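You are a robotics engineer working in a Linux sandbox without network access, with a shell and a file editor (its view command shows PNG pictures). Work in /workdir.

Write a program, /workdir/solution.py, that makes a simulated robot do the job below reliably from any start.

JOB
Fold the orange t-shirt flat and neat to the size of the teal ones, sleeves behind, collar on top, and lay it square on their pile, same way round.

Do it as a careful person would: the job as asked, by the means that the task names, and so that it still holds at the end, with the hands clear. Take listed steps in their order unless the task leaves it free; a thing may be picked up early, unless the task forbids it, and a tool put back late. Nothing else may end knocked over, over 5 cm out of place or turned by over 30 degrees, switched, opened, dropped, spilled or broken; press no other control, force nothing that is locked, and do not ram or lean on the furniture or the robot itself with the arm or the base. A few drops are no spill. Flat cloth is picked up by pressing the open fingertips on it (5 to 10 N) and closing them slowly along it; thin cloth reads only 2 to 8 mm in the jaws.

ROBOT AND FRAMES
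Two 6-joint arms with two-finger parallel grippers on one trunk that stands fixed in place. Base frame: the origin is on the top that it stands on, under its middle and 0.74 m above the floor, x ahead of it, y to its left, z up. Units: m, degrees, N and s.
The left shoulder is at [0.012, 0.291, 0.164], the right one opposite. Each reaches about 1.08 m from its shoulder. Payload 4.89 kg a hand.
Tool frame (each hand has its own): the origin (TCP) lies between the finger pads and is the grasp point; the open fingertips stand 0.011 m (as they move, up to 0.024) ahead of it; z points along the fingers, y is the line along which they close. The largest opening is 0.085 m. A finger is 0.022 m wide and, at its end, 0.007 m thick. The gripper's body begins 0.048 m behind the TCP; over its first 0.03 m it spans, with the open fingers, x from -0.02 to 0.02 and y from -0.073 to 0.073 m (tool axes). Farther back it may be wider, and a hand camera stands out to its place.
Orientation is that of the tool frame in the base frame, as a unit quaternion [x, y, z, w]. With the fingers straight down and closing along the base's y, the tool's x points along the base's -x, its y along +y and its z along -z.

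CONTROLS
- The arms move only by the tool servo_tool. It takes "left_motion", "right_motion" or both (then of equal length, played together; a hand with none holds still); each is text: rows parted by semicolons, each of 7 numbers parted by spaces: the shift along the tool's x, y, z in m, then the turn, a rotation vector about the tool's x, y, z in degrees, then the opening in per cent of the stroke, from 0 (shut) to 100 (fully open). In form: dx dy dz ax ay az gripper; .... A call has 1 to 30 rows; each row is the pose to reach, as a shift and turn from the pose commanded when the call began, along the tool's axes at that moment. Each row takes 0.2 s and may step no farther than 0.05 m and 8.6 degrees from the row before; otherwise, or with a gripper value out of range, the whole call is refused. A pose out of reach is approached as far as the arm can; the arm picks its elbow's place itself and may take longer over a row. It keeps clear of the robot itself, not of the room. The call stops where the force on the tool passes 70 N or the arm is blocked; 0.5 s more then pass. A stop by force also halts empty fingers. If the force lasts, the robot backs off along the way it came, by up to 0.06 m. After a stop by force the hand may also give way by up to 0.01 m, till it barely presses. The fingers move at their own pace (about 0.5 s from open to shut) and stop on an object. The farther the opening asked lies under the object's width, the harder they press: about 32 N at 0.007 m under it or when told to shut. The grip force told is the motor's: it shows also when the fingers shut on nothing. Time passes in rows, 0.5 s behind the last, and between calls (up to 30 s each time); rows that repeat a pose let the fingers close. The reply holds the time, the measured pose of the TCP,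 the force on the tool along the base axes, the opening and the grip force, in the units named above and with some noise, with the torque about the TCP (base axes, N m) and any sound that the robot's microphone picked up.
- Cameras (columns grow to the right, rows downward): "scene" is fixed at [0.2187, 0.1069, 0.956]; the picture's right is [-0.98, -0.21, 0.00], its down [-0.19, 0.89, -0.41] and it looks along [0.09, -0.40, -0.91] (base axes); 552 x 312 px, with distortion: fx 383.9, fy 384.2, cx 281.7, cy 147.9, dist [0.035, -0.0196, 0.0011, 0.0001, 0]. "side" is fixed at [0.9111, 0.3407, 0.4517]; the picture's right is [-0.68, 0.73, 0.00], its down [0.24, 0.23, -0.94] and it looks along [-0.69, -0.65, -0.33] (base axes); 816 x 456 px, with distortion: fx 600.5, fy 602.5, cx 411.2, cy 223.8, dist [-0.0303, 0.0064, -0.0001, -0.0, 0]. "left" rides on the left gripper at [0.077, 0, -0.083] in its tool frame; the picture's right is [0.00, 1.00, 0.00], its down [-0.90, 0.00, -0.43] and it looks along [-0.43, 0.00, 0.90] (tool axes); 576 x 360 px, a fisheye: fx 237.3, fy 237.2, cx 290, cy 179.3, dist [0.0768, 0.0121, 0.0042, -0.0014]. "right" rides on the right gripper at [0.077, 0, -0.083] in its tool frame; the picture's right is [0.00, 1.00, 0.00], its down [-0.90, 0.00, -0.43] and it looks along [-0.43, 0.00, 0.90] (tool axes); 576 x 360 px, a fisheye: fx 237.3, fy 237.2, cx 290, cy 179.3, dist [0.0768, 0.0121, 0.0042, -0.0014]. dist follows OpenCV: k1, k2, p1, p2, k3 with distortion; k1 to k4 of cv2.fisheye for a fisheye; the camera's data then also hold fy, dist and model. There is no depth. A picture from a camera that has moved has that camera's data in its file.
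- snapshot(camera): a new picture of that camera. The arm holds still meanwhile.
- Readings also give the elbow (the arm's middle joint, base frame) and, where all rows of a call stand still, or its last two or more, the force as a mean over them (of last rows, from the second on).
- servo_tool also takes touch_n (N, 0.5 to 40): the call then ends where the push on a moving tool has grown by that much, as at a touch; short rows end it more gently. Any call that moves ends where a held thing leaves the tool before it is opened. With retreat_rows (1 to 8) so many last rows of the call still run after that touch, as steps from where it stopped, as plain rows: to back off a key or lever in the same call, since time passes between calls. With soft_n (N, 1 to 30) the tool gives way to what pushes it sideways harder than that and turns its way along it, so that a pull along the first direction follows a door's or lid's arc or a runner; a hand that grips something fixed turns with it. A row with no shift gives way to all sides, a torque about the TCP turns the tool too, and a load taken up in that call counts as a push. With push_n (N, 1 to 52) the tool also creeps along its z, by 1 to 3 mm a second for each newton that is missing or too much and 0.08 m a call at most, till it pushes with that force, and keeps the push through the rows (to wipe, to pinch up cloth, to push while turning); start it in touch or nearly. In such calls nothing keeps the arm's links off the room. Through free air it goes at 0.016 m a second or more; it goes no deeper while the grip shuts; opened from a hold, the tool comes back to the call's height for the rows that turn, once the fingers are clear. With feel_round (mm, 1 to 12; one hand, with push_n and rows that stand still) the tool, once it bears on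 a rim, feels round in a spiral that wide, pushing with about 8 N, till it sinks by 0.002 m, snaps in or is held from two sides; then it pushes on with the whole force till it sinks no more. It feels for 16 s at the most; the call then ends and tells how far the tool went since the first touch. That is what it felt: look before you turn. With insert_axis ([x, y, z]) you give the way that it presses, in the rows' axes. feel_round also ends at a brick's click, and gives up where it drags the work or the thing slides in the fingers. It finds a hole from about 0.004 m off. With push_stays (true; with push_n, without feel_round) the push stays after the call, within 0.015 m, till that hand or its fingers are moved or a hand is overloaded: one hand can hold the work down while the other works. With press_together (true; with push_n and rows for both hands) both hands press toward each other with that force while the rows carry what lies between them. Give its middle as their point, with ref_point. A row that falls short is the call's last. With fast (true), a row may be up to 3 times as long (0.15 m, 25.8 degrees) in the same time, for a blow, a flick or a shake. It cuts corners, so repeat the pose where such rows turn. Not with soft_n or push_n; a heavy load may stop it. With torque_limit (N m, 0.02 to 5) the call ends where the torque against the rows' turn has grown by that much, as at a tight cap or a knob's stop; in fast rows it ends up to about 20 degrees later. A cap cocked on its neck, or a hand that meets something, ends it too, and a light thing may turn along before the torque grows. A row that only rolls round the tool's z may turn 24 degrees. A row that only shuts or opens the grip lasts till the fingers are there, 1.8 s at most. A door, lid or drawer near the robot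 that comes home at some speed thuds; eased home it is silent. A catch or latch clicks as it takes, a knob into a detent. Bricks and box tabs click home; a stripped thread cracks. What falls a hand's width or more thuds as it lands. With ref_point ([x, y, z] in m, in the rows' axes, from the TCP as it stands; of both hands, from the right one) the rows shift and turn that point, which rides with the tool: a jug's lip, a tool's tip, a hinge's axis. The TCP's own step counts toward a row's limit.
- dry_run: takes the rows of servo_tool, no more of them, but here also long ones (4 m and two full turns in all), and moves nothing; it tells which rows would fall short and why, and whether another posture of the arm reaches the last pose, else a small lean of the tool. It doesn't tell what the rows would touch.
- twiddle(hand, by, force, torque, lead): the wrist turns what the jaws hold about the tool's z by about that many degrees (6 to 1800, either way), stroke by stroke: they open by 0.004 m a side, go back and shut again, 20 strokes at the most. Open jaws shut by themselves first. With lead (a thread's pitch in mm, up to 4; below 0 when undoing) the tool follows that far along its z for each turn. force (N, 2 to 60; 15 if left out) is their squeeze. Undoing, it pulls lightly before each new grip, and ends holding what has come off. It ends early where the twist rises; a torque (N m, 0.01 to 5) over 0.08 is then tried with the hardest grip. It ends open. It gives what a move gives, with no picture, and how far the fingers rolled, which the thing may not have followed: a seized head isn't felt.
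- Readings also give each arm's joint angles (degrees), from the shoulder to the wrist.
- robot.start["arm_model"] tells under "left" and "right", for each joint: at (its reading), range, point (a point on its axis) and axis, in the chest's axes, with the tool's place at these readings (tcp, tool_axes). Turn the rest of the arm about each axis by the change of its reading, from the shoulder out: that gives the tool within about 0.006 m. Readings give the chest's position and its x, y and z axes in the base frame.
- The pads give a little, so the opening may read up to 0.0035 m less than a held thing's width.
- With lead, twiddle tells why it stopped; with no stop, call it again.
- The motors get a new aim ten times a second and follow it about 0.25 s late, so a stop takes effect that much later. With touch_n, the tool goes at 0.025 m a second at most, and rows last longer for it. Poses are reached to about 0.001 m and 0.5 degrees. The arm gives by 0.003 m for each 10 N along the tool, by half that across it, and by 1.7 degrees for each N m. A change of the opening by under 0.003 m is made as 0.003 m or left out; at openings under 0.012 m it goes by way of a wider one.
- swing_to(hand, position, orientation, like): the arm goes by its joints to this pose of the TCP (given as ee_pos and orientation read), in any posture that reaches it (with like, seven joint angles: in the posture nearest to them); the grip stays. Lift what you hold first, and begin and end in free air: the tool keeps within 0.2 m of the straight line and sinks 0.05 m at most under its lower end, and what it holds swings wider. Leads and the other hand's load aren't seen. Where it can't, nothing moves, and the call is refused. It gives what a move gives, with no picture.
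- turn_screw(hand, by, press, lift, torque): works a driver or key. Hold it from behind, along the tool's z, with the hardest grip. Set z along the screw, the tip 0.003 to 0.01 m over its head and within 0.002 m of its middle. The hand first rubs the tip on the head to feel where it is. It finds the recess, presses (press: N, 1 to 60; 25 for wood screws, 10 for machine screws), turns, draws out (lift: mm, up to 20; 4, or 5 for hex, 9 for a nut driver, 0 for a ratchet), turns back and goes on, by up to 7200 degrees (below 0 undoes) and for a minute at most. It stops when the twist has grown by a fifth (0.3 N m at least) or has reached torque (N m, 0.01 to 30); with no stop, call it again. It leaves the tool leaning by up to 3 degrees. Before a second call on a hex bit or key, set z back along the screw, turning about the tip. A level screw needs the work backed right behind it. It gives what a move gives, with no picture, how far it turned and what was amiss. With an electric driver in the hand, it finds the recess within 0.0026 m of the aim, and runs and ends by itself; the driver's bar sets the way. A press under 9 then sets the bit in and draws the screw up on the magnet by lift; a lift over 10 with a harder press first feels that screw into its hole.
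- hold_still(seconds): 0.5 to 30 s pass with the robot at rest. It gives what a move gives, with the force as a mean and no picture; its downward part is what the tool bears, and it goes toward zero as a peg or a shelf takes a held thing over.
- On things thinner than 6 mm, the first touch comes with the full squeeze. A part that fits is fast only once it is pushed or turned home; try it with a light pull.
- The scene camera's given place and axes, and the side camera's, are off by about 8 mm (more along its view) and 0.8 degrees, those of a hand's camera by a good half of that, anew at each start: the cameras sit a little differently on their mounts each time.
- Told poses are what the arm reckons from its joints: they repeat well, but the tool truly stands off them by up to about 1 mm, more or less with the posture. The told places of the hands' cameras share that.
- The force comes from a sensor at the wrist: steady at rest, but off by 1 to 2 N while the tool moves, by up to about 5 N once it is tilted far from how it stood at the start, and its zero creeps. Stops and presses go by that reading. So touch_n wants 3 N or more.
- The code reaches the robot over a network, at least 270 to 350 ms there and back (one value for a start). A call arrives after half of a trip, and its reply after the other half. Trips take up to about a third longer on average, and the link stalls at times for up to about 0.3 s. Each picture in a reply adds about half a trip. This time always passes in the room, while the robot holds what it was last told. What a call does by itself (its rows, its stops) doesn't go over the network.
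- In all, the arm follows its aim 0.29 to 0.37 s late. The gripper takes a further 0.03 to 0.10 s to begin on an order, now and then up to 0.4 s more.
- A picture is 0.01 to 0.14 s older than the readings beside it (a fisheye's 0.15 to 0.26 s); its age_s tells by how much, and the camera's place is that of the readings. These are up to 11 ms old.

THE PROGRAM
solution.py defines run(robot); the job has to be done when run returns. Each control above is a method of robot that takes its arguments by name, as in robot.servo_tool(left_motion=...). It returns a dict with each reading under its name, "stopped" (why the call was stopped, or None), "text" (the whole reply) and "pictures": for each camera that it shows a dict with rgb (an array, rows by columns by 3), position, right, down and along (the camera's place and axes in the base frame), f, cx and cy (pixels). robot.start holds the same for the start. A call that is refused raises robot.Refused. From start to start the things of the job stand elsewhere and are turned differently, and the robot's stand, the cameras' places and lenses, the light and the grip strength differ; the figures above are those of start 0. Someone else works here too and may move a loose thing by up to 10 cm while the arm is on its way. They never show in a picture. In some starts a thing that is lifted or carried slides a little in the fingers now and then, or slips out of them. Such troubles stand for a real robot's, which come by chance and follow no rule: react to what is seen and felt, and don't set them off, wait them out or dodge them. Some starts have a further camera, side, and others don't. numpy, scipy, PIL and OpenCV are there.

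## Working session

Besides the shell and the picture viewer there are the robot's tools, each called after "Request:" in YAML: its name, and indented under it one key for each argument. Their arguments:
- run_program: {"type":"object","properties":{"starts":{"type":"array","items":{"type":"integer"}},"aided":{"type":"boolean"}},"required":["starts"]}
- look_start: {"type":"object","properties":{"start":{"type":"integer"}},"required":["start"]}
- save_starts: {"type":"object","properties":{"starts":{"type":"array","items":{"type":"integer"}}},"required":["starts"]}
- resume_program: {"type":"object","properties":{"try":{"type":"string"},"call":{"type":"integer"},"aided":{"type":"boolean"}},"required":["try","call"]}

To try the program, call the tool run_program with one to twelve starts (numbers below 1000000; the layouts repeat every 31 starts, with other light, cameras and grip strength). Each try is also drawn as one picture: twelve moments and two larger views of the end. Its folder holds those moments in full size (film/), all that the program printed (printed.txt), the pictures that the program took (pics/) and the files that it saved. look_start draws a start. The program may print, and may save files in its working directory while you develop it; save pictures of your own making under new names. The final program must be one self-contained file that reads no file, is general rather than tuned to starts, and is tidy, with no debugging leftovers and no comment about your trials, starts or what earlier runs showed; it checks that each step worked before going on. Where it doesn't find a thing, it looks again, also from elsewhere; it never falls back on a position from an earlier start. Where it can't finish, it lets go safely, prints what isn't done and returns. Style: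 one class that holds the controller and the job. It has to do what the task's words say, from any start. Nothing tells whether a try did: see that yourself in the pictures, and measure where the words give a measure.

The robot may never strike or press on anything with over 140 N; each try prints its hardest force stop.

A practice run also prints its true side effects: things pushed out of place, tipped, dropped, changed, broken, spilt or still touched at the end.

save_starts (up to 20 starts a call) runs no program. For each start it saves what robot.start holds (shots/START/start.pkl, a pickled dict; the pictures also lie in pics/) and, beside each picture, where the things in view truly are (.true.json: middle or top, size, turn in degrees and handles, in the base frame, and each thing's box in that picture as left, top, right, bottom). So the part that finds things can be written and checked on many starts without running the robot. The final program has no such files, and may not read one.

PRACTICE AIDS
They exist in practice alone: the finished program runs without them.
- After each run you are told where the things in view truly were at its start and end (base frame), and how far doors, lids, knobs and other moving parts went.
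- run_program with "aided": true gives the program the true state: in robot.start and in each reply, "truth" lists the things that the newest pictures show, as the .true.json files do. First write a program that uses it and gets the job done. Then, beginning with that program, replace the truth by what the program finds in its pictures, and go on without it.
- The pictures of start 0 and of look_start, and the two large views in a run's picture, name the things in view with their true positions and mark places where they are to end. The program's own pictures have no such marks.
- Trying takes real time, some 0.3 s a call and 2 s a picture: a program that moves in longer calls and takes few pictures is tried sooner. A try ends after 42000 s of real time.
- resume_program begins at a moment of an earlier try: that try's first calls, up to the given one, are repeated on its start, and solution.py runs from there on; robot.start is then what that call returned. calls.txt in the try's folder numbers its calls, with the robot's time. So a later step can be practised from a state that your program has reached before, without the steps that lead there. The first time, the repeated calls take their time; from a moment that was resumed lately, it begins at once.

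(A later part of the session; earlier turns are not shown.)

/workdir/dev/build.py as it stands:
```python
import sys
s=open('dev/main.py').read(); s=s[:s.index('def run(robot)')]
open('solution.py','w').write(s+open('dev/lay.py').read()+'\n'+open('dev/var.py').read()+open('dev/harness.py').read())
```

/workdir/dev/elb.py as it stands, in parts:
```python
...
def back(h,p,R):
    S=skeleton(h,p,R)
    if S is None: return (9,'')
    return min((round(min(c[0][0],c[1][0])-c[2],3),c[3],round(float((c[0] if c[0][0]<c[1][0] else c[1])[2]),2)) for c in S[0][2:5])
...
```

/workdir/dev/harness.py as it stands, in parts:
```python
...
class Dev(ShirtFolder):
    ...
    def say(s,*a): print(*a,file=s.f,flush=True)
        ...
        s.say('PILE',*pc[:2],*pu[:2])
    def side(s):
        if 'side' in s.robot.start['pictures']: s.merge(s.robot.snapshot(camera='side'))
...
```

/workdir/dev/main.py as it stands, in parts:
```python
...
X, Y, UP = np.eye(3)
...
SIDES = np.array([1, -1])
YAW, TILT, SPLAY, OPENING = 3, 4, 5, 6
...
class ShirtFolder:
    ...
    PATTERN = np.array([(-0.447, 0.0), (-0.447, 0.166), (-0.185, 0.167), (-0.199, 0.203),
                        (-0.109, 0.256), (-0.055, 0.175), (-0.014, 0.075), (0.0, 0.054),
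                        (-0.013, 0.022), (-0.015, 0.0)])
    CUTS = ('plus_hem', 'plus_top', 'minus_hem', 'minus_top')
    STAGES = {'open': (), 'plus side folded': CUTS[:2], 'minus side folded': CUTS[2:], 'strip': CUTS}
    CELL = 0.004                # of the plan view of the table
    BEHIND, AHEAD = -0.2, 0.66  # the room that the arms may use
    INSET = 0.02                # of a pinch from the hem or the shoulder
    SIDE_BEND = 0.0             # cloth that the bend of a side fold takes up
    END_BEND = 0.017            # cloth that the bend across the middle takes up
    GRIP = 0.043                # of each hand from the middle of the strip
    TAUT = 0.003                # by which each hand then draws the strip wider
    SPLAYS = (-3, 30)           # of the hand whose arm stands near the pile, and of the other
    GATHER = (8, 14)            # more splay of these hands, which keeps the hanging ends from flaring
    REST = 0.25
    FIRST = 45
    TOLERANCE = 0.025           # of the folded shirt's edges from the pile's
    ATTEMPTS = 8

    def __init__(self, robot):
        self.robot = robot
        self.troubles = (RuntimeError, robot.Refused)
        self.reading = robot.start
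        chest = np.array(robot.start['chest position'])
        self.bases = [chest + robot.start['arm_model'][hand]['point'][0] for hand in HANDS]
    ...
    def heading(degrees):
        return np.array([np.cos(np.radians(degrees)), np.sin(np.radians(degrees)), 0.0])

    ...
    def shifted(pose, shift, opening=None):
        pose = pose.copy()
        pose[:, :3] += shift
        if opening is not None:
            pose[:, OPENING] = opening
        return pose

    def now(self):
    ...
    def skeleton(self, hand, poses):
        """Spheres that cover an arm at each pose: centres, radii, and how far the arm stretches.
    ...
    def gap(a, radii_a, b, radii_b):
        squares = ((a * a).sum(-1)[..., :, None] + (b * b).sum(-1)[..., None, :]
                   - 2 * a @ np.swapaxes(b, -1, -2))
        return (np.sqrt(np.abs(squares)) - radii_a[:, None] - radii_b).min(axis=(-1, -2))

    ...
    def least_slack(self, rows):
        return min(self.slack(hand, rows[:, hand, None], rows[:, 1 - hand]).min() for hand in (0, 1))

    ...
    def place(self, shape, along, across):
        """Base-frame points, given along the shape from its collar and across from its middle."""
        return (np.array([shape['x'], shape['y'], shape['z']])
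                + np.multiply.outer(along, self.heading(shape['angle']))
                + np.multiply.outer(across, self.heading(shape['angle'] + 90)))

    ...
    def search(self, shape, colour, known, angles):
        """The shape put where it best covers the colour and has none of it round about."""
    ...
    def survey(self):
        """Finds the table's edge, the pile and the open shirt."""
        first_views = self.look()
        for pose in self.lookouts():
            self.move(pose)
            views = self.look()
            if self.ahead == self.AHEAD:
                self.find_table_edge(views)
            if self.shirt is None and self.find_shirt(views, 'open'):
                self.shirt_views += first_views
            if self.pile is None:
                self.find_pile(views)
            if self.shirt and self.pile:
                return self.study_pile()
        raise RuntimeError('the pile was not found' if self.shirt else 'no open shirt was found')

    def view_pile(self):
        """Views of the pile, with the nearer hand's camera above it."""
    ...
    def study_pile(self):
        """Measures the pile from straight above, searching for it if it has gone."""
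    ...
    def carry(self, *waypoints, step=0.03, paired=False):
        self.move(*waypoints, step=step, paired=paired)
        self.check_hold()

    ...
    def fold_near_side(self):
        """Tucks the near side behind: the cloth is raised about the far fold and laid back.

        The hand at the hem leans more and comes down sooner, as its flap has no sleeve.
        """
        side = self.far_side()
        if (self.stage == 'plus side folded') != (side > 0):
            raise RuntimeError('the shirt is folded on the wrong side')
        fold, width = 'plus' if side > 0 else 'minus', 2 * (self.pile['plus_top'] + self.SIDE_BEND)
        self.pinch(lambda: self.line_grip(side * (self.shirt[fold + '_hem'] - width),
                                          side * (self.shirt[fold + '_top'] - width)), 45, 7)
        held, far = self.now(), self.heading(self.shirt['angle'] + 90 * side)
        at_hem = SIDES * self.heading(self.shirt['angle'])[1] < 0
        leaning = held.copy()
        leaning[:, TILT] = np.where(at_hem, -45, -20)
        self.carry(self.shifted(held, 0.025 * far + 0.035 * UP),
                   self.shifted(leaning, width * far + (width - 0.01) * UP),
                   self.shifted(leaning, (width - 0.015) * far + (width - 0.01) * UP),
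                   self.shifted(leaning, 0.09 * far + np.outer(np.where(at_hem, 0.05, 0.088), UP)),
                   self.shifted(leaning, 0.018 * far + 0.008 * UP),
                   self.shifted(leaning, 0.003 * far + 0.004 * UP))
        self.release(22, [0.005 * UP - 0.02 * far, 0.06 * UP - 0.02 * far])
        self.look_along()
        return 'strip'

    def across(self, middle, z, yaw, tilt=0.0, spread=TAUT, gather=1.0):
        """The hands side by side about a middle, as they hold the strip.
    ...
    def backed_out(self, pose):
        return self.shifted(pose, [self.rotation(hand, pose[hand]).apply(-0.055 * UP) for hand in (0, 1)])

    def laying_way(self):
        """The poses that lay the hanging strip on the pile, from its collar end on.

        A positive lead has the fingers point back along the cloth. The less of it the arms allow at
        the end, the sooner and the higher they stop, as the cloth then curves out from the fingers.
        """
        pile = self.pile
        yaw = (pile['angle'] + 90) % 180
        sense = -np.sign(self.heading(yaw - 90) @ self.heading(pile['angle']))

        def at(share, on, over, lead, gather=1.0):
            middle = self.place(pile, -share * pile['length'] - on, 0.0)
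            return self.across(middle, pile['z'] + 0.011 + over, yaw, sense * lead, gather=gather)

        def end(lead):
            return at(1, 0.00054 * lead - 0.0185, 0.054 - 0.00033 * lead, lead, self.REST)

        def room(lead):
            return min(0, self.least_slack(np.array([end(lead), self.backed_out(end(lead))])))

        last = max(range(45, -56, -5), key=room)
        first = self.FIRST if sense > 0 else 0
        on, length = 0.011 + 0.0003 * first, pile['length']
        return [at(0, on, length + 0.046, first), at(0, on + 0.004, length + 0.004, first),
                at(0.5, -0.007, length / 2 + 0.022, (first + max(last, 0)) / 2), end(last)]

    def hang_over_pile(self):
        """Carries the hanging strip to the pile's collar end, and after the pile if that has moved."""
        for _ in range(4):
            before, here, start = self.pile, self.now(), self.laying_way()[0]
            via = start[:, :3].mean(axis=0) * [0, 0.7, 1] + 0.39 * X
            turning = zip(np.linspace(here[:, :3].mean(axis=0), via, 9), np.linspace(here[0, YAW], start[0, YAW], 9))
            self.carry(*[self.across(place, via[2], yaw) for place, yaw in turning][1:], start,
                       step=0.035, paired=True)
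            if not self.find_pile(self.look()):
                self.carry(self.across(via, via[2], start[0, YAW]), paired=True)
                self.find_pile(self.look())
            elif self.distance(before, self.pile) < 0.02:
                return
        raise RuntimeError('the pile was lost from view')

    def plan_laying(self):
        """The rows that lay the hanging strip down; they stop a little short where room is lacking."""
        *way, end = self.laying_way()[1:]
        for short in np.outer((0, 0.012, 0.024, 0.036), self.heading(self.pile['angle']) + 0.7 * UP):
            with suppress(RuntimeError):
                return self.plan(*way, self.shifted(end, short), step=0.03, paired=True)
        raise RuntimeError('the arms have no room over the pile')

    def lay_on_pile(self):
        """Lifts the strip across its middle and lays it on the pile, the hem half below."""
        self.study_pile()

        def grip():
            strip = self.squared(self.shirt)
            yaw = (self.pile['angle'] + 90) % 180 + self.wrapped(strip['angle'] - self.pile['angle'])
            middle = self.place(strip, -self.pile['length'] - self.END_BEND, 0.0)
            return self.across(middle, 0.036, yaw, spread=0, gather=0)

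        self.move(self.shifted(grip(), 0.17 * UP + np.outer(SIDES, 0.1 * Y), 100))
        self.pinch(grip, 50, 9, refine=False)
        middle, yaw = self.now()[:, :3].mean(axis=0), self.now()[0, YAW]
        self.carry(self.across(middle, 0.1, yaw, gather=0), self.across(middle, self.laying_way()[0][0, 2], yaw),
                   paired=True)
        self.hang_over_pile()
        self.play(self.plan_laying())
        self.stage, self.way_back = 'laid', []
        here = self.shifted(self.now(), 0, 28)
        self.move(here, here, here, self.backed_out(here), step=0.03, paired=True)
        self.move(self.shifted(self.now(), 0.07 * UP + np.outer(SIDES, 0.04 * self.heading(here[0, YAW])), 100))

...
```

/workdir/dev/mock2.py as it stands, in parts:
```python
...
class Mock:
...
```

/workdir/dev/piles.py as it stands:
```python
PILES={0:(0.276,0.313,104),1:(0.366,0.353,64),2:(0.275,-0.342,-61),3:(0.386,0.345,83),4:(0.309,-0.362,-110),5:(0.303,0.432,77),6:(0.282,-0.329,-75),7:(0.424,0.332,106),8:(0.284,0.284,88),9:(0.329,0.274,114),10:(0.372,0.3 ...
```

View /workdir/dev/a.png

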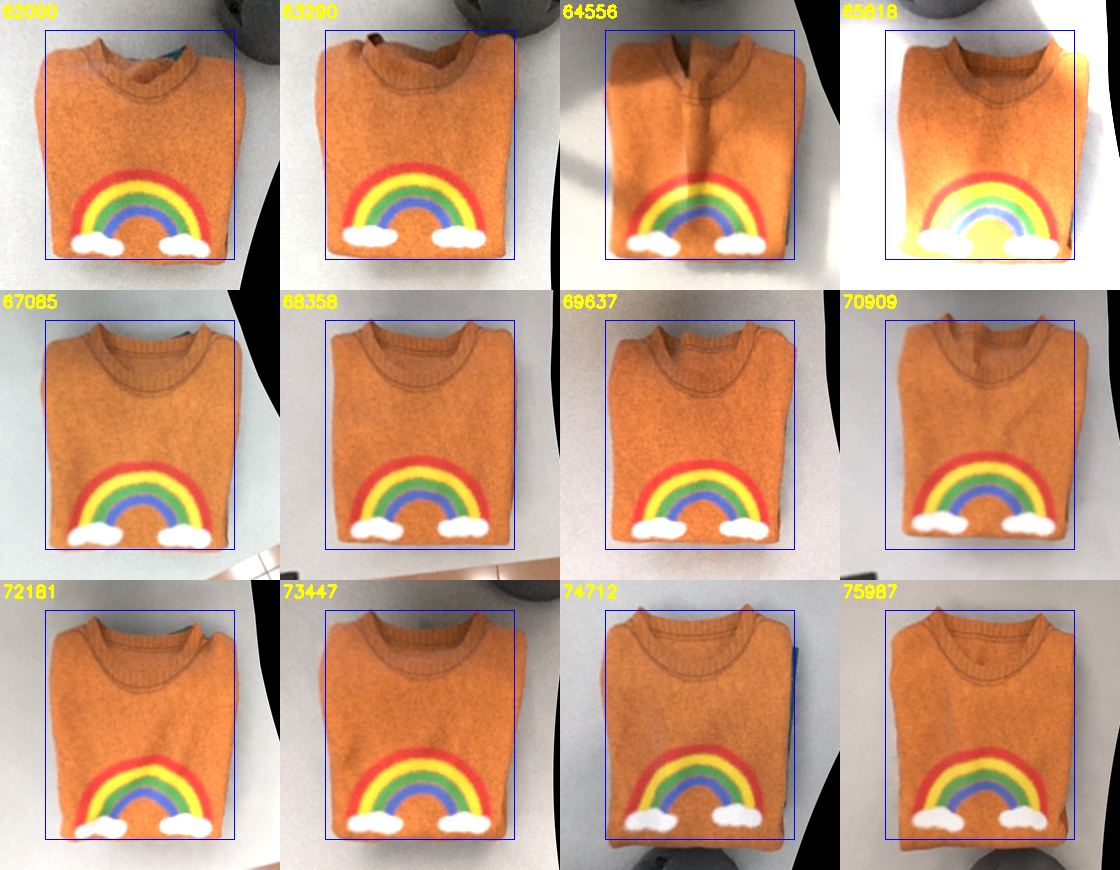

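```bash
cd /workdir && cp dev/main.py dev/main_v18.py && python - <<'E'
s=open('dev/main.py').read()
def rep(a,b):
    global s
    assert s.count(a)==1,(a,s.count(a)); s=s.replace(a,b)
rep("""        self.carry(self.shifted(held, 0.025 * far + 0.035 * UP),
                   self.shifted(leaning, width * far + (width - 0.01) * UP),
                   self.shifted(leaning, (width - 0.015) * far + (width - 0.01) * UP),
""","""        top = (width - 0.018) * UP
        self.carry(self.shifted(held, 0.01 * far + 0.04 * UP),
                   self.shifted((held + leaning) / 2, 0.05 * far + 0.11 * UP),
                   self.shifted(leaning, 0.11 * far + top - 0.012 * UP),
                   self.shifted(leaning, width * far + top),
                   self.shifted(leaning, (width - 0.015) * far + top),
""")
rep("""        \"\"\"Tucks the near side behind: the cloth is raised about the far fold and laid back.

        The hand at the hem leans more and comes down sooner, as its flap has no sleeve.
""","""        \"\"\"Tucks the near side behind: the cloth is raised about the far fold and laid back.

        It rises in an arc, so that its flap passes over the far sleeve without pushing that up.
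        The hand at the hem leans more and comes down sooner, as its flap has no sleeve.
""")
rep("GATHER = (8, 14) ","GATHER = (7, 9)  ")
rep("    FIRST = 45\n","    TOE = 0\n    LOW = 15\n    SHY = 0.015\n")
a=s.index("    def laying_way(self):"); b=s.index("    def hang_over_pile")
s=s[:a]+'''    def shoulder_gap(self, pose):
        """How far the arms' shoulders, at this pose, stay from a strip that hangs at the collar end."""
        edge = self.place(self.pile, 0.0, np.linspace(-1, 1, 9) * self.pile['plus_top'])
        cloth = np.vstack([edge + z * UP for z in np.linspace(0, 0.2, 9)])
        arms = [self.skeleton(hand, pose[hand, None]) for hand in (0, 1)]
        return min(self.gap(centres[0, :17], radii[:17], cloth, np.zeros(len(cloth))) for centres, radii, _ in arms)

    def laying_way(self):
        """The poses that lay the hanging strip on the pile, from its collar end on.

        A positive lead has the fingers point back along the cloth. The strip touches down with as
        little of it as the arms allow, and a little farther on where a shoulder is in its way. The
        less lead is possible at the end, the sooner and the higher the hands stop, as the cloth
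        then curves out from the fingers.
        """
        pile, length = self.pile, self.pile['length']
        yaw = (pile['angle'] + 90) % 180
        sense = -np.sign(self.heading(yaw - 90) @ self.heading(pile['angle']))

        def at(on, over, lead, gather=1.0):
            middle = self.place(pile, -on, 0.0)
            pose = self.across(middle, pile['z'] + 0.011 + over, yaw, sense * lead, gather=gather)
            pose[:, YAW] -= SIDES * self.TOE * gather * np.sin(np.radians(sense * lead))
            return pose

        def start(lead, shy=0.0):
            on = 0.011 + 0.0003 * lead + shy
            return np.array([at(on, length + 0.046, lead), at(on + 0.004, length + 0.004, lead)])

        def end(lead, shy=0.0):
            on = length - 0.0185 + 0.00054 * lead + 0.0002 * min(lead, 0) + shy
            return at(on, 0.054 - 0.00033 * lead, lead, self.REST)

        def fits(lead):
            return self.least_slack(start(lead)) >= 0 and self.shoulder_gap(start(lead)[1]) > 0.03

        def room(lead):
            return min(0, self.least_slack(np.array([end(lead), self.backed_out(end(lead))])))

        first = next(filter(fits, range(self.LOW, 45, 5)), 45) if sense > 0 else 0
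        last = max(range(45, -56, -5), key=room)
        shy = np.clip(0.02 - self.shoulder_gap(start(first)[1]), 0, self.SHY)
        self.chosen = first, last, round(float(shy), 3)
        halfway = at(length / 2 - 0.007 + shy, length / 2 + 0.022, (first + max(last, 0)) / 2)
        return [*start(first, shy), halfway, end(last, 0.6 * shy)]

'''+s[b:]
open('dev/main.py','w').write(s)
E
cat > dev/hub.py <<'E'
import sys; sys.path.insert(0,'dev')
from mock2 import *
from piles import PILES
for n in PILES:
    m=Mock(n)
    f=ShirtFolder(m); f.pile=m.pile; f.ahead=np.inf if not m.rev else f.AHEAD; out=[]
    for toe in (0,12,-12):
        f.TOE=toe; W=f.laying_way(); out.append('%s gap %3.0f slack %s |'%(f.chosen,1000*f.shoulder_gap(W[1]),[round(1000*f.least_slack(w[None])) for w in W]))
    print('%2d'%n,*out)
E
python dev/hub.py
```

```text
 0 (45, 45, 0.015) gap  -6 slack [16, 6, 16, 19] | (45, 45, 0.012) gap   8 slack [19, 11, 19, 20] | (45, 45, 0.015) gap -20 slack [14, -2, 14, 18] |
 1 (15, 45, 0.0) gap  50 slack [16, 16, 16, 19] | (15, 45, 0.0) gap  52 slack [17, 17, 18, 20] | (15, 45, 0.0) gap  48 slack [16, 16, 15, 18] |
 2 (0, -55, 0.0) gap 185 slack [16, 16, -30, 6] | (0, -50, 0.0) gap 185 slack [16, 16, -30, 4] | (0, -55, 0.0) gap 185 slack [16, 16, -30, -1] |
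 3 (15, 45, 0.0) gap  84 slack [16, 16, 16, 19] | (15, 45, 0.0) gap  86 slack [16, 17, 18, 20] | (15, 45, 0.0) gap  82 slack [16, 16, 15, 18] |
 4 (0, -30, 0.0) gap 237 slack [16, 16, -27, 5] | (0, -30, 0.0) gap 237 slack [16, 16, -27, 6] | (0, -30, 0.0) gap 237 slack [16, 16, -27, 3] |
 5 (45, 45, 0.005) gap  16 slack [10, -2, 16, 19] | (45, 45, 0.0) gap  22 slack [19, 19, 19, 20] | (45, 45, 0.012) gap  11 slack [-12, -22, 14, 18] |
 6 (0, -40, 0.0) gap 214 slack [16, 16, -39, 5] | (0, -40, 0.0) gap 214 slack [16, 16, -39, 8] | (0, -40, 0.0) gap 214 slack [16, 16, -39, 1] |
 7 (15, 25, 0.0) gap 152 slack [16, 16, 16, 19] | (15, 25, 0.0) gap 154 slack [17, 17, 17, 19] | (15, 25, 0.0) gap 150 slack [16, 16, 16, 19] |
 8 (45, 45, 0.0) gap  27 slack [16, 16, 16, 19] | (40, 45, 0.0) gap  36 slack [18, 18, 19, 20] | (45, 45, 0.007) gap  14 slack [14, 14, 14, 18] |
 9 (35, 40, 0.0) gap  46 slack [8, 11, 16, 19] | (35, 40, 0.0) gap  53 slack [17, 18, 18, 19] | (40, 45, 0.0) gap  35 slack [14, 14, 14, 18] |
10 (25, 30, 0.0) gap  91 slack [10, 13, 16, 19] | (25, 30, 0.0) gap  95 slack [14, 17, 17, 19] | (25, 35, 0.0) gap  87 slack [6, 8, 15, 18] |
11 (25, 45, 0.0) gap  34 slack [16, 16, 16, 19] | (25, 45, 0.0) gap  38 slack [17, 17, 18, 20] | (30, 45, 0.0) gap  34 slack [15, 15, 14, 18] |
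12 (20, 45, 0.0) gap  76 slack [6, 8, 16, 19] | (20, 45, 0.0) gap  79 slack [5, 8, 18, 20] | (20, 45, 0.0) gap  73 slack [6, 8, 15, 18] |
13 (15, 45, 0.0) gap 102 slack [16, 16, 16, 19] | (15, 45, 0.0) gap 104 slack [17, 17, 18, 20] | (15, 45, 0.0) gap 101 slack [16, 16, 15, 18] |
14 (45, 45, 0.004) gap  17 slack [16, 16, 16, 19] | (45, 45, 0.0) gap  25 slack [19, 19, 19, 20] | (45, 45, 0.015) gap   9 slack [14, 14, 14, 18] |
15 (45, 35, 0.009) gap  12 slack [16, 16, 16, 19] | (45, 35, 0.0) gap  24 slack [19, 19, 18, 19] | (45, 40, 0.015) gap   1 slack [14, 14, 14, 9] |
16 (25, 20, 0.0) gap  53 slack [13, 13, 16, 12] | (25, 15, 0.0) gap  59 slack [11, 12, 17, 19] | (25, 20, 0.0) gap  47 slack [14, 14, 16, 15] |
17 (45, 45, 0.0) gap  21 slack [16, 16, 16, 19] | (45, 45, 0.0) gap  29 slack [19, 19, 19, 20] | (45, 45, 0.007) gap  15 slack [12, 4, 14, 18] |
18 (15, 5, 0.0) gap  99 slack [16, 16, 16, 5] | (15, 5, 0.0) gap 101 slack [17, 17, 16, 4] | (15, 5, 0.0) gap  97 slack [16, 16, 16, 5] |
19 (45, 45, 0.015) gap  -9 slack [16, 16, 16, 19] | (45, 45, 0.015) gap   4 slack [19, 19, 19, 20] | (45, 45, 0.015) gap -23 slack [14, 9, 14, 18] |
```

```bash
cd /workdir && python - <<'E'
s=open('dev/main.py').read()
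def rep(a,b):
    global s
    assert s.count(a)==1,(a,s.count(a)); s=s.replace(a,b)
rep('''        """The poses that lay the hanging strip on the pile, from its collar end on.
''','''        """How far from its collar to hold the strip, and the poses that then lay it on the pile.
''')
rep("The strip touches down with as\n        little of it","The strip touches down with as\n        little of it")
rep('''            on = length - 0.0185 + 0.00054 * lead + 0.0002 * min(lead, 0) + shy
''','''            on = upper_half(lead, shy) + shy - 0.0355 + 0.00054 * lead
''')
rep('''        def end(lead, shy=0.0):
''','''        def upper_half(lead, shy):
            return length + self.END_BEND + 0.0002 * min(lead, 0) - 0.4 * shy

        def end(lead, shy=0.0):
''')
rep("return [*start(first, shy), halfway, end(last, 0.6 * shy)]","return upper_half(last, shy), [*start(first, shy), halfway, end(last, shy)]")
rep("before, here, start = self.pile, self.now(), self.laying_way()[0]","before, here, start = self.pile, self.now(), self.laying_way()[1][0]")
rep("*way, end = self.laying_way()[1:]","_, (_, *way, end) = self.laying_way()")
rep("""        self.study_pile()

        def grip():""","""        self.study_pile()
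        upper_half, way = self.laying_way()

        def grip():""")
rep("""            middle = self.place(strip, -self.pile['length'] - self.END_BEND, 0.0)
            return self.across(middle, 0.036, yaw, spread=0, gather=0)""","""            return self.across(self.place(strip, -upper_half, 0.0), 0.036, yaw, spread=0, gather=0)""")
rep("""        self.carry(self.across(middle, 0.1, yaw, gather=0), self.across(middle, self.laying_way()[0][0, 2], yaw),
                   paired=True)""","""        self.carry(self.across(middle, 0.1, yaw, gather=0), self.across(middle, way[0][0, 2], yaw), paired=True)""")
rep("    SIDE_BEND = 0.0  ","    SIDE_BEND = 0.001")
open('dev/main.py','w').write(s)
h=open('dev/harness.py').read()
h=h.replace("    def side(s):","    def plan_laying(s):\n        r=super().plan_laying(); s.say('CHOSEN',s.chosen); return r\n    def side(s):")
open('dev/harness.py','w').write(h)
m=open('dev/meas.py').read()
m=m.replace("ro=re.search(r'ROLL (\\S+)',t)","ro=re.search(r'CHOSEN (.*)',t)")
open('dev/meas.py','w').write(m)
h=open('dev/hub.py').read().replace("W=f.laying_way()","W=f.laying_way()[1]"); open('dev/hub.py','w').write(h)
E
cat > dev/var.py <<'E'
VAR={0:dict(TOE=14),19:dict(TOE=20),14:dict(TOE=14),5:dict(TOE=8),15:dict(TOE=0),17:dict(TOE=20),8:dict(TOE=-8),1:dict(TOE=0),12:dict(TOE=10),18:dict(TOE=0),2:dict(TOE=0),4:dict(TOE=10)}
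E
grep -n "SIDE_BEND =" dev/main.py; python dev/mock2.py 0 2 4 9 18 19 && python dev/build.py && python -c "
for L,k in zip((0,19,14,5,15,17,8,1,12,18,2,4),range(2500,3000,37)): print(L+31*k,end=',')"
```

```text
41:    SIDE_BEND = 0.001           # cloth that the bend of a side fold takes up
  lay [[[45, 4], [45, 39]], [[45, 4], [45, 39]], [[45, -1], [45, 32]]] The shirt lies folded on the pile.
0 ok t 67 calls 25 snaps 22 cpu 6
    ['lay_on_pile'] (-0.001, 'other', 0, 8, 15, [0.25, -0.31, 0.16, 119.06, 13.75, 33.31])
  lay [[[0, 39], [0, 4]], [[14, 33], [14, 3]], [[55, 32], [55, -1]]] The shirt lies folded on the pile.
2 ok t 67 calls 25 snaps 22 cpu 7
  lay [[[0, 39], [0, 4]], [[10, 39], [10, 4]], [[30, 32], [30, -1]]] The shirt lies folded on the pile.
4 ok t 66 calls 25 snaps 22 cpu 7
  lay [[[35, 4], [35, 39]], [[38, 4], [38, 39]], [[40, -1], [40, 32]]] The shirt lies folded on the pile.
9 ok t 66 calls 25 snaps 22 cpu 7
  lay [[[15, 4], [15, 39]], [[10, 4], [10, 39]], [[5, -1], [5, 32]]] The shirt lies folded on the pile.
18 ok t 70 calls 26 snaps 24 cpu 6
  lay [[[45, 4], [45, 39]], [[45, 4], [45, 39]], [[45, -1], [45, 32]]] The shirt lies folded on the pile.
19 ok t 67 calls 25 snaps 22 cpu 8
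77500,78666,79808,80946,82103,83252,84390,85530,86688,87841,88972,90121,
```

Request:
run_program:
  starts: [77500,78666,79808,80946,82103,83252,84390,85530,86688,87841,88972,90121]
  aided: true

```text
start 77500: the program ran to its end; ended at 110 s after 51 calls; force stops 0; side effects: none; picture: runs/022_start77500/film.png
truly, at the start (base frame, m): orange t-shirt middle [0.293, -0.129, 0.002], its own corners (two of the hem, then the upper outer ends) [[0.388, 0.14, 0.002], [0.068, 0.047, 0.002], [0.083, -0.309, 0.003], [0.567, -0.168, 0.003]], the middle of its top edge [0.349, -0.324, 0.002], 100% lying open; folded teal t-shirt middle [0.276, 0.313, 0.031], turned 104.0 degrees; folded teal t-shirt middle [0.274, 0.315, 0.01], turned 101.0 degrees
truly, at the end (base frame, m): orange t-shirt middle [0.285, 0.308, 0.057], its own corners (two of the hem, then the upper outer ends) [[0.248, 0.228, 0.043], [0.211, 0.329, 0.051], [0.225, 0.284, 0.05], [0.206, 0.227, 0.044]], the middle of its top edge [0.195, 0.302, 0.043], 29% lying open; folded teal t-shirt middle [0.276, 0.313, 0.031], turned 104.0 degrees; folded teal t-shirt middle [0.274, 0.315, 0.01], turned 101.0 degrees
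Not done: the shirt does not lie neatly on the pile, as an edge is off by 0.060 m.

start 78666: the program ran to its end; ended at 105 s after 51 calls; force stops 0; side effects: none; picture: runs/022_start78666/film.png
truly, at the start (base frame, m): orange t-shirt middle [0.234, -0.113, 0.002], its own corners (two of the hem, then the upper outer ends) [[0.414, 0.108, 0.002], [0.082, 0.128, 0.002], [-0.025, -0.212, 0.003], [0.478, -0.243, 0.003]], the middle of its top edge [0.221, -0.315, 0.002], 100% lying open
truly, at the end (base frame, m): orange t-shirt middle [0.284, 0.328, 0.058], its own corners (two of the hem, then the upper outer ends) [[0.214, 0.309, 0.053], [0.202, 0.371, 0.052], [0.213, 0.313, 0.066], [0.232, 0.34, 0.05]], the middle of its top edge [0.187, 0.331, 0.043], 28% lying open; folded teal t-shirt middle [0.269, 0.324, 0.031], turned 91.0 degrees; folded teal t-shirt middle [0.27, 0.333, 0.01], turned 88.0 degrees
Not done: the shirt does not lie neatly on the pile, as its size is off by 0.036 m.

start 79808: the program ran to its end; ended at 125 s after 61 calls; force stops 0; side effects: none; picture: runs/022_start79808/film.png
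truly, at the start (base frame, m): orange t-shirt middle [0.319, -0.108, 0.002], its own corners (two of the hem, then the upper outer ends) [[0.499, 0.113, 0.002], [0.166, 0.133, 0.002], [0.06, -0.208, 0.003], [0.564, -0.237, 0.003]], the middle of its top edge [0.307, -0.311, 0.002], 100% lying open
truly, at the end (base frame, m): orange t-shirt middle [0.296, 0.313, 0.056], its own corners (two of the hem, then the upper outer ends) [[0.227, 0.334, 0.047], [0.252, 0.383, 0.053], [0.218, 0.332, 0.052], [0.262, 0.351, 0.056]], the middle of its top edge [0.192, 0.356, 0.043], 30% lying open; folded teal t-shirt middle [0.289, 0.316, 0.031], turned 62.0 degrees; folded teal t-shirt middle [0.296, 0.318, 0.01], turned 59.0 degrees
A step failed: the shirt no longer lies as it did
The shirt lies folded on the pile.

start 80946: the program ran to its end; ended at 110 s after 54 calls; force stops 0; side effects: none; picture: runs/022_start80946/film.png
truly, at the start (base frame, m): orange t-shirt middle [0.322, 0.004, 0.002], its own corners (two of the hem, then the upper outer ends) [[0.497, 0.229, 0.002], [0.164, 0.242, 0.002], [0.065, -0.1, 0.002], [0.568, -0.118, 0.002]], the middle of its top edge [0.314, -0.199, 0.002], 100% lying open; folded teal t-shirt middle [0.303, 0.432, 0.031], turned 77.0 degrees; folded teal t-shirt middle [0.307, 0.442, 0.01], turned 74.0 degrees
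truly, at the end (base frame, m): orange t-shirt middle [0.306, 0.422, 0.057], its own corners (two of the hem, then the upper outer ends) [[0.223, 0.349, 0.034], [0.249, 0.466, 0.059], [0.269, 0.411, 0.06], [0.203, 0.385, 0.043]], the middle of its top edge [0.203, 0.476, 0.043], 31% lying open; folded teal t-shirt middle [0.304, 0.432, 0.031], turned 77.0 degrees; folded teal t-shirt middle [0.307, 0.442, 0.01], turned 74.0 degrees
Not done: the shirt does not lie neatly on the pile, as an edge is off by 0.035 m.

start 82103: the program ran to its end; ended at 108 s after 50 calls; force stops 0; side effects: none; picture: runs/022_start82103/film.png
truly, at the start (base frame, m): orange t-shirt middle [0.317, -0.014, 0.002], its own corners (two of the hem, then the upper outer ends) [[0.513, 0.193, 0.002], [0.183, 0.237, 0.002], [0.052, -0.094, 0.003], [0.552, -0.161, 0.003]], the middle of its top edge [0.29, -0.215, 0.002], 100% lying open; folded teal t-shirt middle [0.305, 0.378, 0.031], turned 108.0 degrees; folded teal t-shirt middle [0.303, 0.383, 0.01], turned 106.0 degrees
truly, at the end (base frame, m): orange t-shirt middle [0.321, 0.386, 0.058], its own corners (two of the hem, then the upper outer ends) [[0.257, 0.341, 0.044], [0.239, 0.378, 0.051], [0.285, 0.322, 0.07], [0.276, 0.365, 0.059]], the middle of its top edge [0.215, 0.366, 0.043], 26% lying open; folded teal t-shirt middle [0.305, 0.378, 0.031], turned 108.0 degrees; folded teal t-shirt middle [0.303, 0.383, 0.01], turned 106.0 degrees
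The shirt lies folded on the pile.

start 83252: the program ran to its end; ended at 107 s after 51 calls; force stops 0; side effects: none; picture: runs/022_start83252/film.png
truly, at the start (base frame, m): orange t-shirt middle [0.236, -0.086, 0.002], its own corners (two of the hem, then the upper outer ends) [[0.439, 0.114, 0.002], [0.111, 0.17, 0.002], [-0.032, -0.157, 0.003], [0.465, -0.241, 0.003]], the middle of its top edge [0.202, -0.286, 0.002], 100% lying open; folded teal t-shirt middle [0.307, 0.355, 0.031], turned 69.0 degrees
truly, at the end (base frame, m): orange t-shirt middle [0.315, 0.348, 0.056], its own corners (two of the hem, then the upper outer ends) [[0.205, 0.331, 0.046], [0.261, 0.414, 0.052], [0.261, 0.32, 0.067], [0.289, 0.377, 0.05]], the middle of its top edge [0.215, 0.393, 0.043], 28% lying open; folded teal t-shirt middle [0.307, 0.355, 0.031], turned 69.0 degrees; folded teal t-shirt middle [0.312, 0.359, 0.01], turned 67.0 degrees
The shirt lies folded on the pile.

start 84390: the program ran to its end; ended at 104 s after 50 calls; force stops 0; side effects: none; picture: runs/022_start84390/film.png
truly, at the start (base frame, m): orange t-shirt middle [0.272, -0.075, 0.002], its own corners (two of the hem, then the upper outer ends) [[0.444, 0.152, 0.002], [0.111, 0.161, 0.002], [0.017, -0.183, 0.003], [0.521, -0.196, 0.003]], the middle of its top edge [0.267, -0.278, 0.002], 100% lying open; folded teal t-shirt middle [0.283, 0.284, 0.031], turned 88.0 degrees; folded teal t-shirt middle [0.285, 0.295, 0.01], turned 86.0 degrees
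truly, at the end (base frame, m): orange t-shirt middle [0.296, 0.28, 0.057], its own corners (two of the hem, then the upper outer ends) [[0.206, 0.279, 0.048], [0.222, 0.315, 0.055], [0.242, 0.224, 0.068], [0.241, 0.296, 0.055]], the middle of its top edge [0.185, 0.28, 0.043], 26% lying open; folded teal t-shirt middle [0.283, 0.284, 0.031], turned 88.0 degrees; folded teal t-shirt middle [0.285, 0.295, 0.01], turned 86.0 degrees
The shirt lies folded on the pile.

start 85530: the program ran to its end; ended at 110 s after 50 calls; force stops 0; side effects: none; picture: runs/022_start85530/film.png
truly, at the start (base frame, m): orange t-shirt middle [0.23, -0.081, 0.002], its own corners (two of the hem, then the upper outer ends) [[0.44, 0.112, 0.002], [0.114, 0.179, 0.002], [-0.041, -0.142, 0.003], [0.453, -0.244, 0.003]], the middle of its top edge [0.189, -0.28, 0.002], 100% lying open; folded teal t-shirt middle [0.366, 0.353, 0.031], turned 64.0 degrees; folded teal t-shirt middle [0.373, 0.355, 0.01], turned 61.0 degrees
truly, at the end (base frame, m): orange t-shirt middle [0.376, 0.349, 0.055], its own corners (two of the hem, then the upper outer ends) [[0.274, 0.339, 0.045], [0.319, 0.418, 0.046], [0.308, 0.33, 0.068], [0.344, 0.397, 0.059]], the middle of its top edge [0.281, 0.402, 0.043], 28% lying open; folded teal t-shirt middle [0.366, 0.353, 0.031], turned 64.0 degrees; folded teal t-shirt middle [0.373, 0.355, 0.01], turned 61.0 degrees
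The shirt lies folded on the pile.

start 86688: the program ran to its end; ended at 112 s after 51 calls; force stops 0; side effects: none; picture: runs/022_start86688/film.png
truly, at the start (base frame, m): orange t-shirt middle [0.233, -0.099, 0.002], its own corners (two of the hem, then the upper outer ends) [[0.433, 0.104, 0.002], [0.104, 0.155, 0.002], [-0.034, -0.173, 0.003], [0.465, -0.251, 0.003]], the middle of its top edge [0.202, -0.299, 0.002], 100% lying open; folded teal t-shirt middle [0.356, 0.303, 0.031], turned 80.0 degrees; folded teal t-shirt middle [0.36, 0.316, 0.01], turned 77.0 degrees
truly, at the end (base frame, m): orange t-shirt middle [0.36, 0.298, 0.056], its own corners (two of the hem, then the upper outer ends) [[0.273, 0.24, 0.05], [0.296, 0.418, 0.06], [0.309, 0.279, 0.061], [0.273, 0.299, 0.045]], the middle of its top edge [0.255, 0.345, 0.043], 31% lying open; folded teal t-shirt middle [0.356, 0.303, 0.031], turned 80.0 degrees; folded teal t-shirt middle [0.36, 0.316, 0.01], turned 77.0 degrees
Not done: the shirt does not lie neatly on the pile, as an edge is off by 0.028 m.

start 87841: the program ran to its end; ended at 109 s after 53 calls; force stops 0; side effects: none; picture: runs/022_start87841/film.png
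truly, at the start (base frame, m): orange t-shirt middle [0.296, 0.041, 0.002], its own corners (two of the hem, then the upper outer ends) [[0.455, 0.278, 0.002], [0.123, 0.267, 0.002], [0.048, -0.082, 0.003], [0.552, -0.066, 0.003]], the middle of its top edge [0.303, -0.162, 0.002], 100% lying open; folded teal t-shirt middle [0.396, 0.45, 0.031], turned 109.0 degrees; folded teal t-shirt middle [0.394, 0.456, 0.01], turned 107.0 degrees
truly, at the end (base frame, m): orange t-shirt middle [0.405, 0.45, 0.058], its own corners (two of the hem, then the upper outer ends) [[0.352, 0.36, 0.046], [0.332, 0.448, 0.046], [0.365, 0.389, 0.062], [0.367, 0.439, 0.048]], the middle of its top edge [0.295, 0.427, 0.043], 29% lying open; folded teal t-shirt middle [0.396, 0.45, 0.031], turned 109.0 degrees; folded teal t-shirt middle [0.394, 0.456, 0.01], turned 107.0 degrees
The shirt lies folded on the pile.

start 88972: the program ran to its end; ended at 108 s after 50 calls; force stops 0; side effects: none; picture: runs/022_start88972/film.png
truly, at the start (base frame, m): orange t-shirt middle [0.271, 0.061, 0.002], its own corners (two of the hem, then the upper outer ends) [[0.094, -0.162, 0.002], [0.427, -0.178, 0.002], [0.529, 0.164, 0.003], [0.025, 0.186, 0.002]], the middle of its top edge [0.281, 0.264, 0.002], 100% lying open; folded teal t-shirt middle [0.275, -0.342, 0.031], turned -61.0 degrees; folded teal t-shirt middle [0.278, -0.353, 0.01], turned -64.0 degrees
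truly, at the end (base frame, m): orange t-shirt middle [0.265, -0.35, 0.057], its own corners (two of the hem, then the upper outer ends) [[0.313, -0.29, 0.05], [0.345, -0.32, 0.057], [0.271, -0.301, 0.055], [0.324, -0.37, 0.062]], the middle of its top edge [0.37, -0.296, 0.043], 28% lying open; folded teal t-shirt middle [0.275, -0.342, 0.031], turned -61.0 degrees; folded teal t-shirt middle [0.278, -0.353, 0.01], turned -64.0 degrees
The shirt lies folded on the pile.

start 90121: the program ran to its end; ended at 108 s after 50 calls; force stops 0; side effects: none; picture: runs/022_start90121/film.png
truly, at the start (base frame, m): orange t-shirt middle [0.307, 0.047, 0.002], its own corners (two of the hem, then the upper outer ends) [[0.147, -0.189, 0.002], [0.48, -0.18, 0.002], [0.556, 0.169, 0.003], [0.051, 0.155, 0.003]], the middle of its top edge [0.301, 0.25, 0.002], 100% lying open; folded teal t-shirt middle [0.309, -0.362, 0.031], turned -110.0 degrees; folded teal t-shirt middle [0.304, -0.366, 0.01], turned -113.0 degrees
truly, at the end (base frame, m): orange t-shirt middle [0.295, -0.356, 0.06], its own corners (two of the hem, then the upper outer ends) [[0.361, -0.367, 0.061], [0.369, -0.393, 0.054], [0.329, -0.33, 0.056], [0.322, -0.423, 0.07]], the middle of its top edge [0.398, -0.402, 0.043], 26% lying open; folded teal t-shirt middle [0.309, -0.362, 0.031], turned -110.0 degrees; folded teal t-shirt middle [0.304, -0.366, 0.01], turned -113.0 degrees
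The shirt lies folded on the pile.
```

```bash
cd /workdir && python dev/meas.py 022; cat dev/st.py; cat dev/strip.py
```

```text
 77500 L0  u -122 103 v -105 121 size 225x226 an -1 W 170 208 222 fill 79 z89 neck 81 -9 (45, 45, 0.01) TOE:14
 78666 L19 u -122 102 v -126  97 size 224x222 an -3 W 183 206 220 fill 78 z84 neck 82 -8 (45, 45, 0.009) TOE:20
 79808 L14 u -116 115 v -102 103 size 231x205 an -0 W 178 190 202 fill 87 z78 neck 104 10 (45, 45, 0.0) TOE:14
 80946 L5  u -119 118 v -115 125 size 235x239 an -2 W 185 208 221 fill 82 z100 neck 108 -20 (45, 45, 0.004) TOE:8
 82103 L15 u -123  91 v  -95  89 size 216x179 an -3 W 168 175 174 fill 90 z81 neck 89 -16 (45, 35, 0.007) TOE:0
 83252 L17 u -105 120 v  -98 102 size 223x200 an -1 W 184 188 200 fill 90 z78 neck 100 -3 (45, 45, 0.0) TOE:20
 84390 L8  u -113 107 v  -86  91 size 218x178 an -1 W 163 173 175 fill 90 z81 neck 98 7 (45, 45, 0.0) TOE:-8
 85530 L1  u -111 114 v  -97 104 size 225x201 an  0 W 179 188 200 fill 87 z80 neck 98 -7 (15, 45, 0.0) TOE:0
 86688 L12 u -114 128 v -118 122 size 241x238 an -7 W 193 215 236 fill 83 z87 neck 107 -24 (20, 45, 0.0) TOE:10
 87841 L18 u -109 117 v -105 100 size 226x205 an  0 W 172 186 200 fill 85 z84 neck 103 -11 (15, 5, 0.0) TOE:0
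 88972 L2  u -123 113 v -104  83 size 236x187 an -1 W 169 182 184 fill 90 z79 neck 105 -6 (0, -55, 0.0) TOE:0
 90121 L4  u -116 112 v  -89  89 size 228x178 an -1 W 162 170 175 fill 89 z86 neck 97 -7 (0, -30, 0.0) TOE:10
mean [-116.  112. -103.  102.  227.  205.   -2.  176.  191.  201.   86.]
import sys,re,ast,numpy as np
# flap reach (from the edge) in the strip, and packet measures
for n in sys.argv[2:]:
    L=open(f'runs/{sys.argv[1]}_start{n}/log.txt').read().split('\n'); print(n,end=' ')
    for st in ('side folded','strip'):
        i=[k for k,l in enumerate(L) if l.startswith('SHIRT') and st in l[:30]]
        if not i: continue
        T=ast.literal_eval(L[i[0]+1][5:]); c=np.array(T['corners']); oc=np.array(T['own_corners']); nk=T['neck']
        hem=c[np.argsort(np.abs(c[:,1]-oc[0,1]))]; h=np.sort(hem[:2,0]); t=np.sort(hem[2:,0]); o=np.sort(oc[:2,0]); sl=np.sort(oc[2:,0])
        f=lambda *a:' '.join('%3.0f'%(1000*x) for x in a)
        if st=='strip': print('| hem w',f(h[1]-h[0]),'flaps n/f',f(o[0]-h[0],h[1]-o[1]),'top',f(nk[0]-t[0],t[1]-nk[0]),'sleeve n/f',f(sl[1]-t[0],t[1]-sl[0]),'z',f(T['top_z']),end=' ')
        else: print('far flap',f(h[1]-o[1]),'top',f(t[1]-nk[0]),end=' ')
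    R=[l for l in L if l.startswith('RESULT')]
    if R:
        m=re.match(r'RESULT \S+ top (\S+) cor (\[\[.*?\]\]) neck (\[.*?\]) own (.*)',R[0]); c=np.array(ast.literal_eval(m[2])); nk=ast.literal_eval(m[3]); own=np.array(ast.literal_eval(m[4]))
        a,b=c[:2][np.argsort(c[:2,1])],c[2:][np.argsort(c[2:,1])]
        print('| fold u',f(*a[:,0]),'v',f(*a[:,1]),'top v',f(*b[:,1]),'neck',f(*nk),'W',f(a[1,1]-a[0,1],b[1,1]-b[0,1]),'hemsep',f(abs(own[0,1]-own[1,1])),'z',m[1],end='')
    print()
import sys,re,ast; sys.path.insert(0,'dev')
from cam import *
# strip before the last pinch, seen from the two views after fold 2
ims=[]
for n in sys.argv[3:]:
    d=f'runs/{sys.argv[1]}_start{n}'; L=open(d+'/log.txt').read().split('\n'); st=sys.argv[2]
    i=[k for k,l in enumerate(L) if l.startswith('SHIRT') and st in l[:30]]
    if not i: continue
    S=ast.literal_eval(re.search(r'\{.*\}',L[i[0]])[0]); k=sum(l.startswith('LOOK') for l in L[:i[0]]) or {'strip':7,'side':5}[st]
    F=sorted(glob.glob(d+'/pics/*_left.png')+glob.glob(d+'/pics/*_right.png'))[2*k:2*k+2]
    a=np.radians(S['angle']); u=np.array([np.cos(a),np.sin(a),0]); v=np.cross([0,0,1],u); v*=np.sign(v[0])
    A,B=np.meshgrid(np.arange(0.02,-0.48,-0.0012),np.arange(-0.135,0.125,0.0012),indexing='ij'); P=np.array([S['x'],S['y'],0.008])+A[...,None]*u+B[...,None]*v
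    out=None
    for f in F:
        p=load(f); U,V=project(p,P); im=cv2.remap(p['rgb'],U.astype(np.float32),V.astype(np.float32),cv2.INTER_CUBIC); dist=np.linalg.norm(P-p['position'],axis=-1)
        if out is None: out,best=im,dist
        else: out[dist<best]=im[dist<best]
    out=np.uint8(np.clip(out*(200/np.percentile(out[...,0],80)),0,255))
    for b in (-0.092,0.092): out[::4,int((b+0.135)/0.0012)]=(0,0,255)
    cv2.putText(out,n,(5,20),0,0.7,(255,255,0),2); ims.append(out)
    0 and print(n,[S[c] for c in ('plus_hem','plus_top','minus_hem','minus_top','angle')],end='; ')
cols=min(6,len(ims))
while len(ims)%cols: ims.append(ims[0]*0)
cv2.imwrite('dev/a.png',np.vstack([np.hstack(ims[i:i+cols]) for i in range(0,len(ims),cols)])[...,::-1])
```

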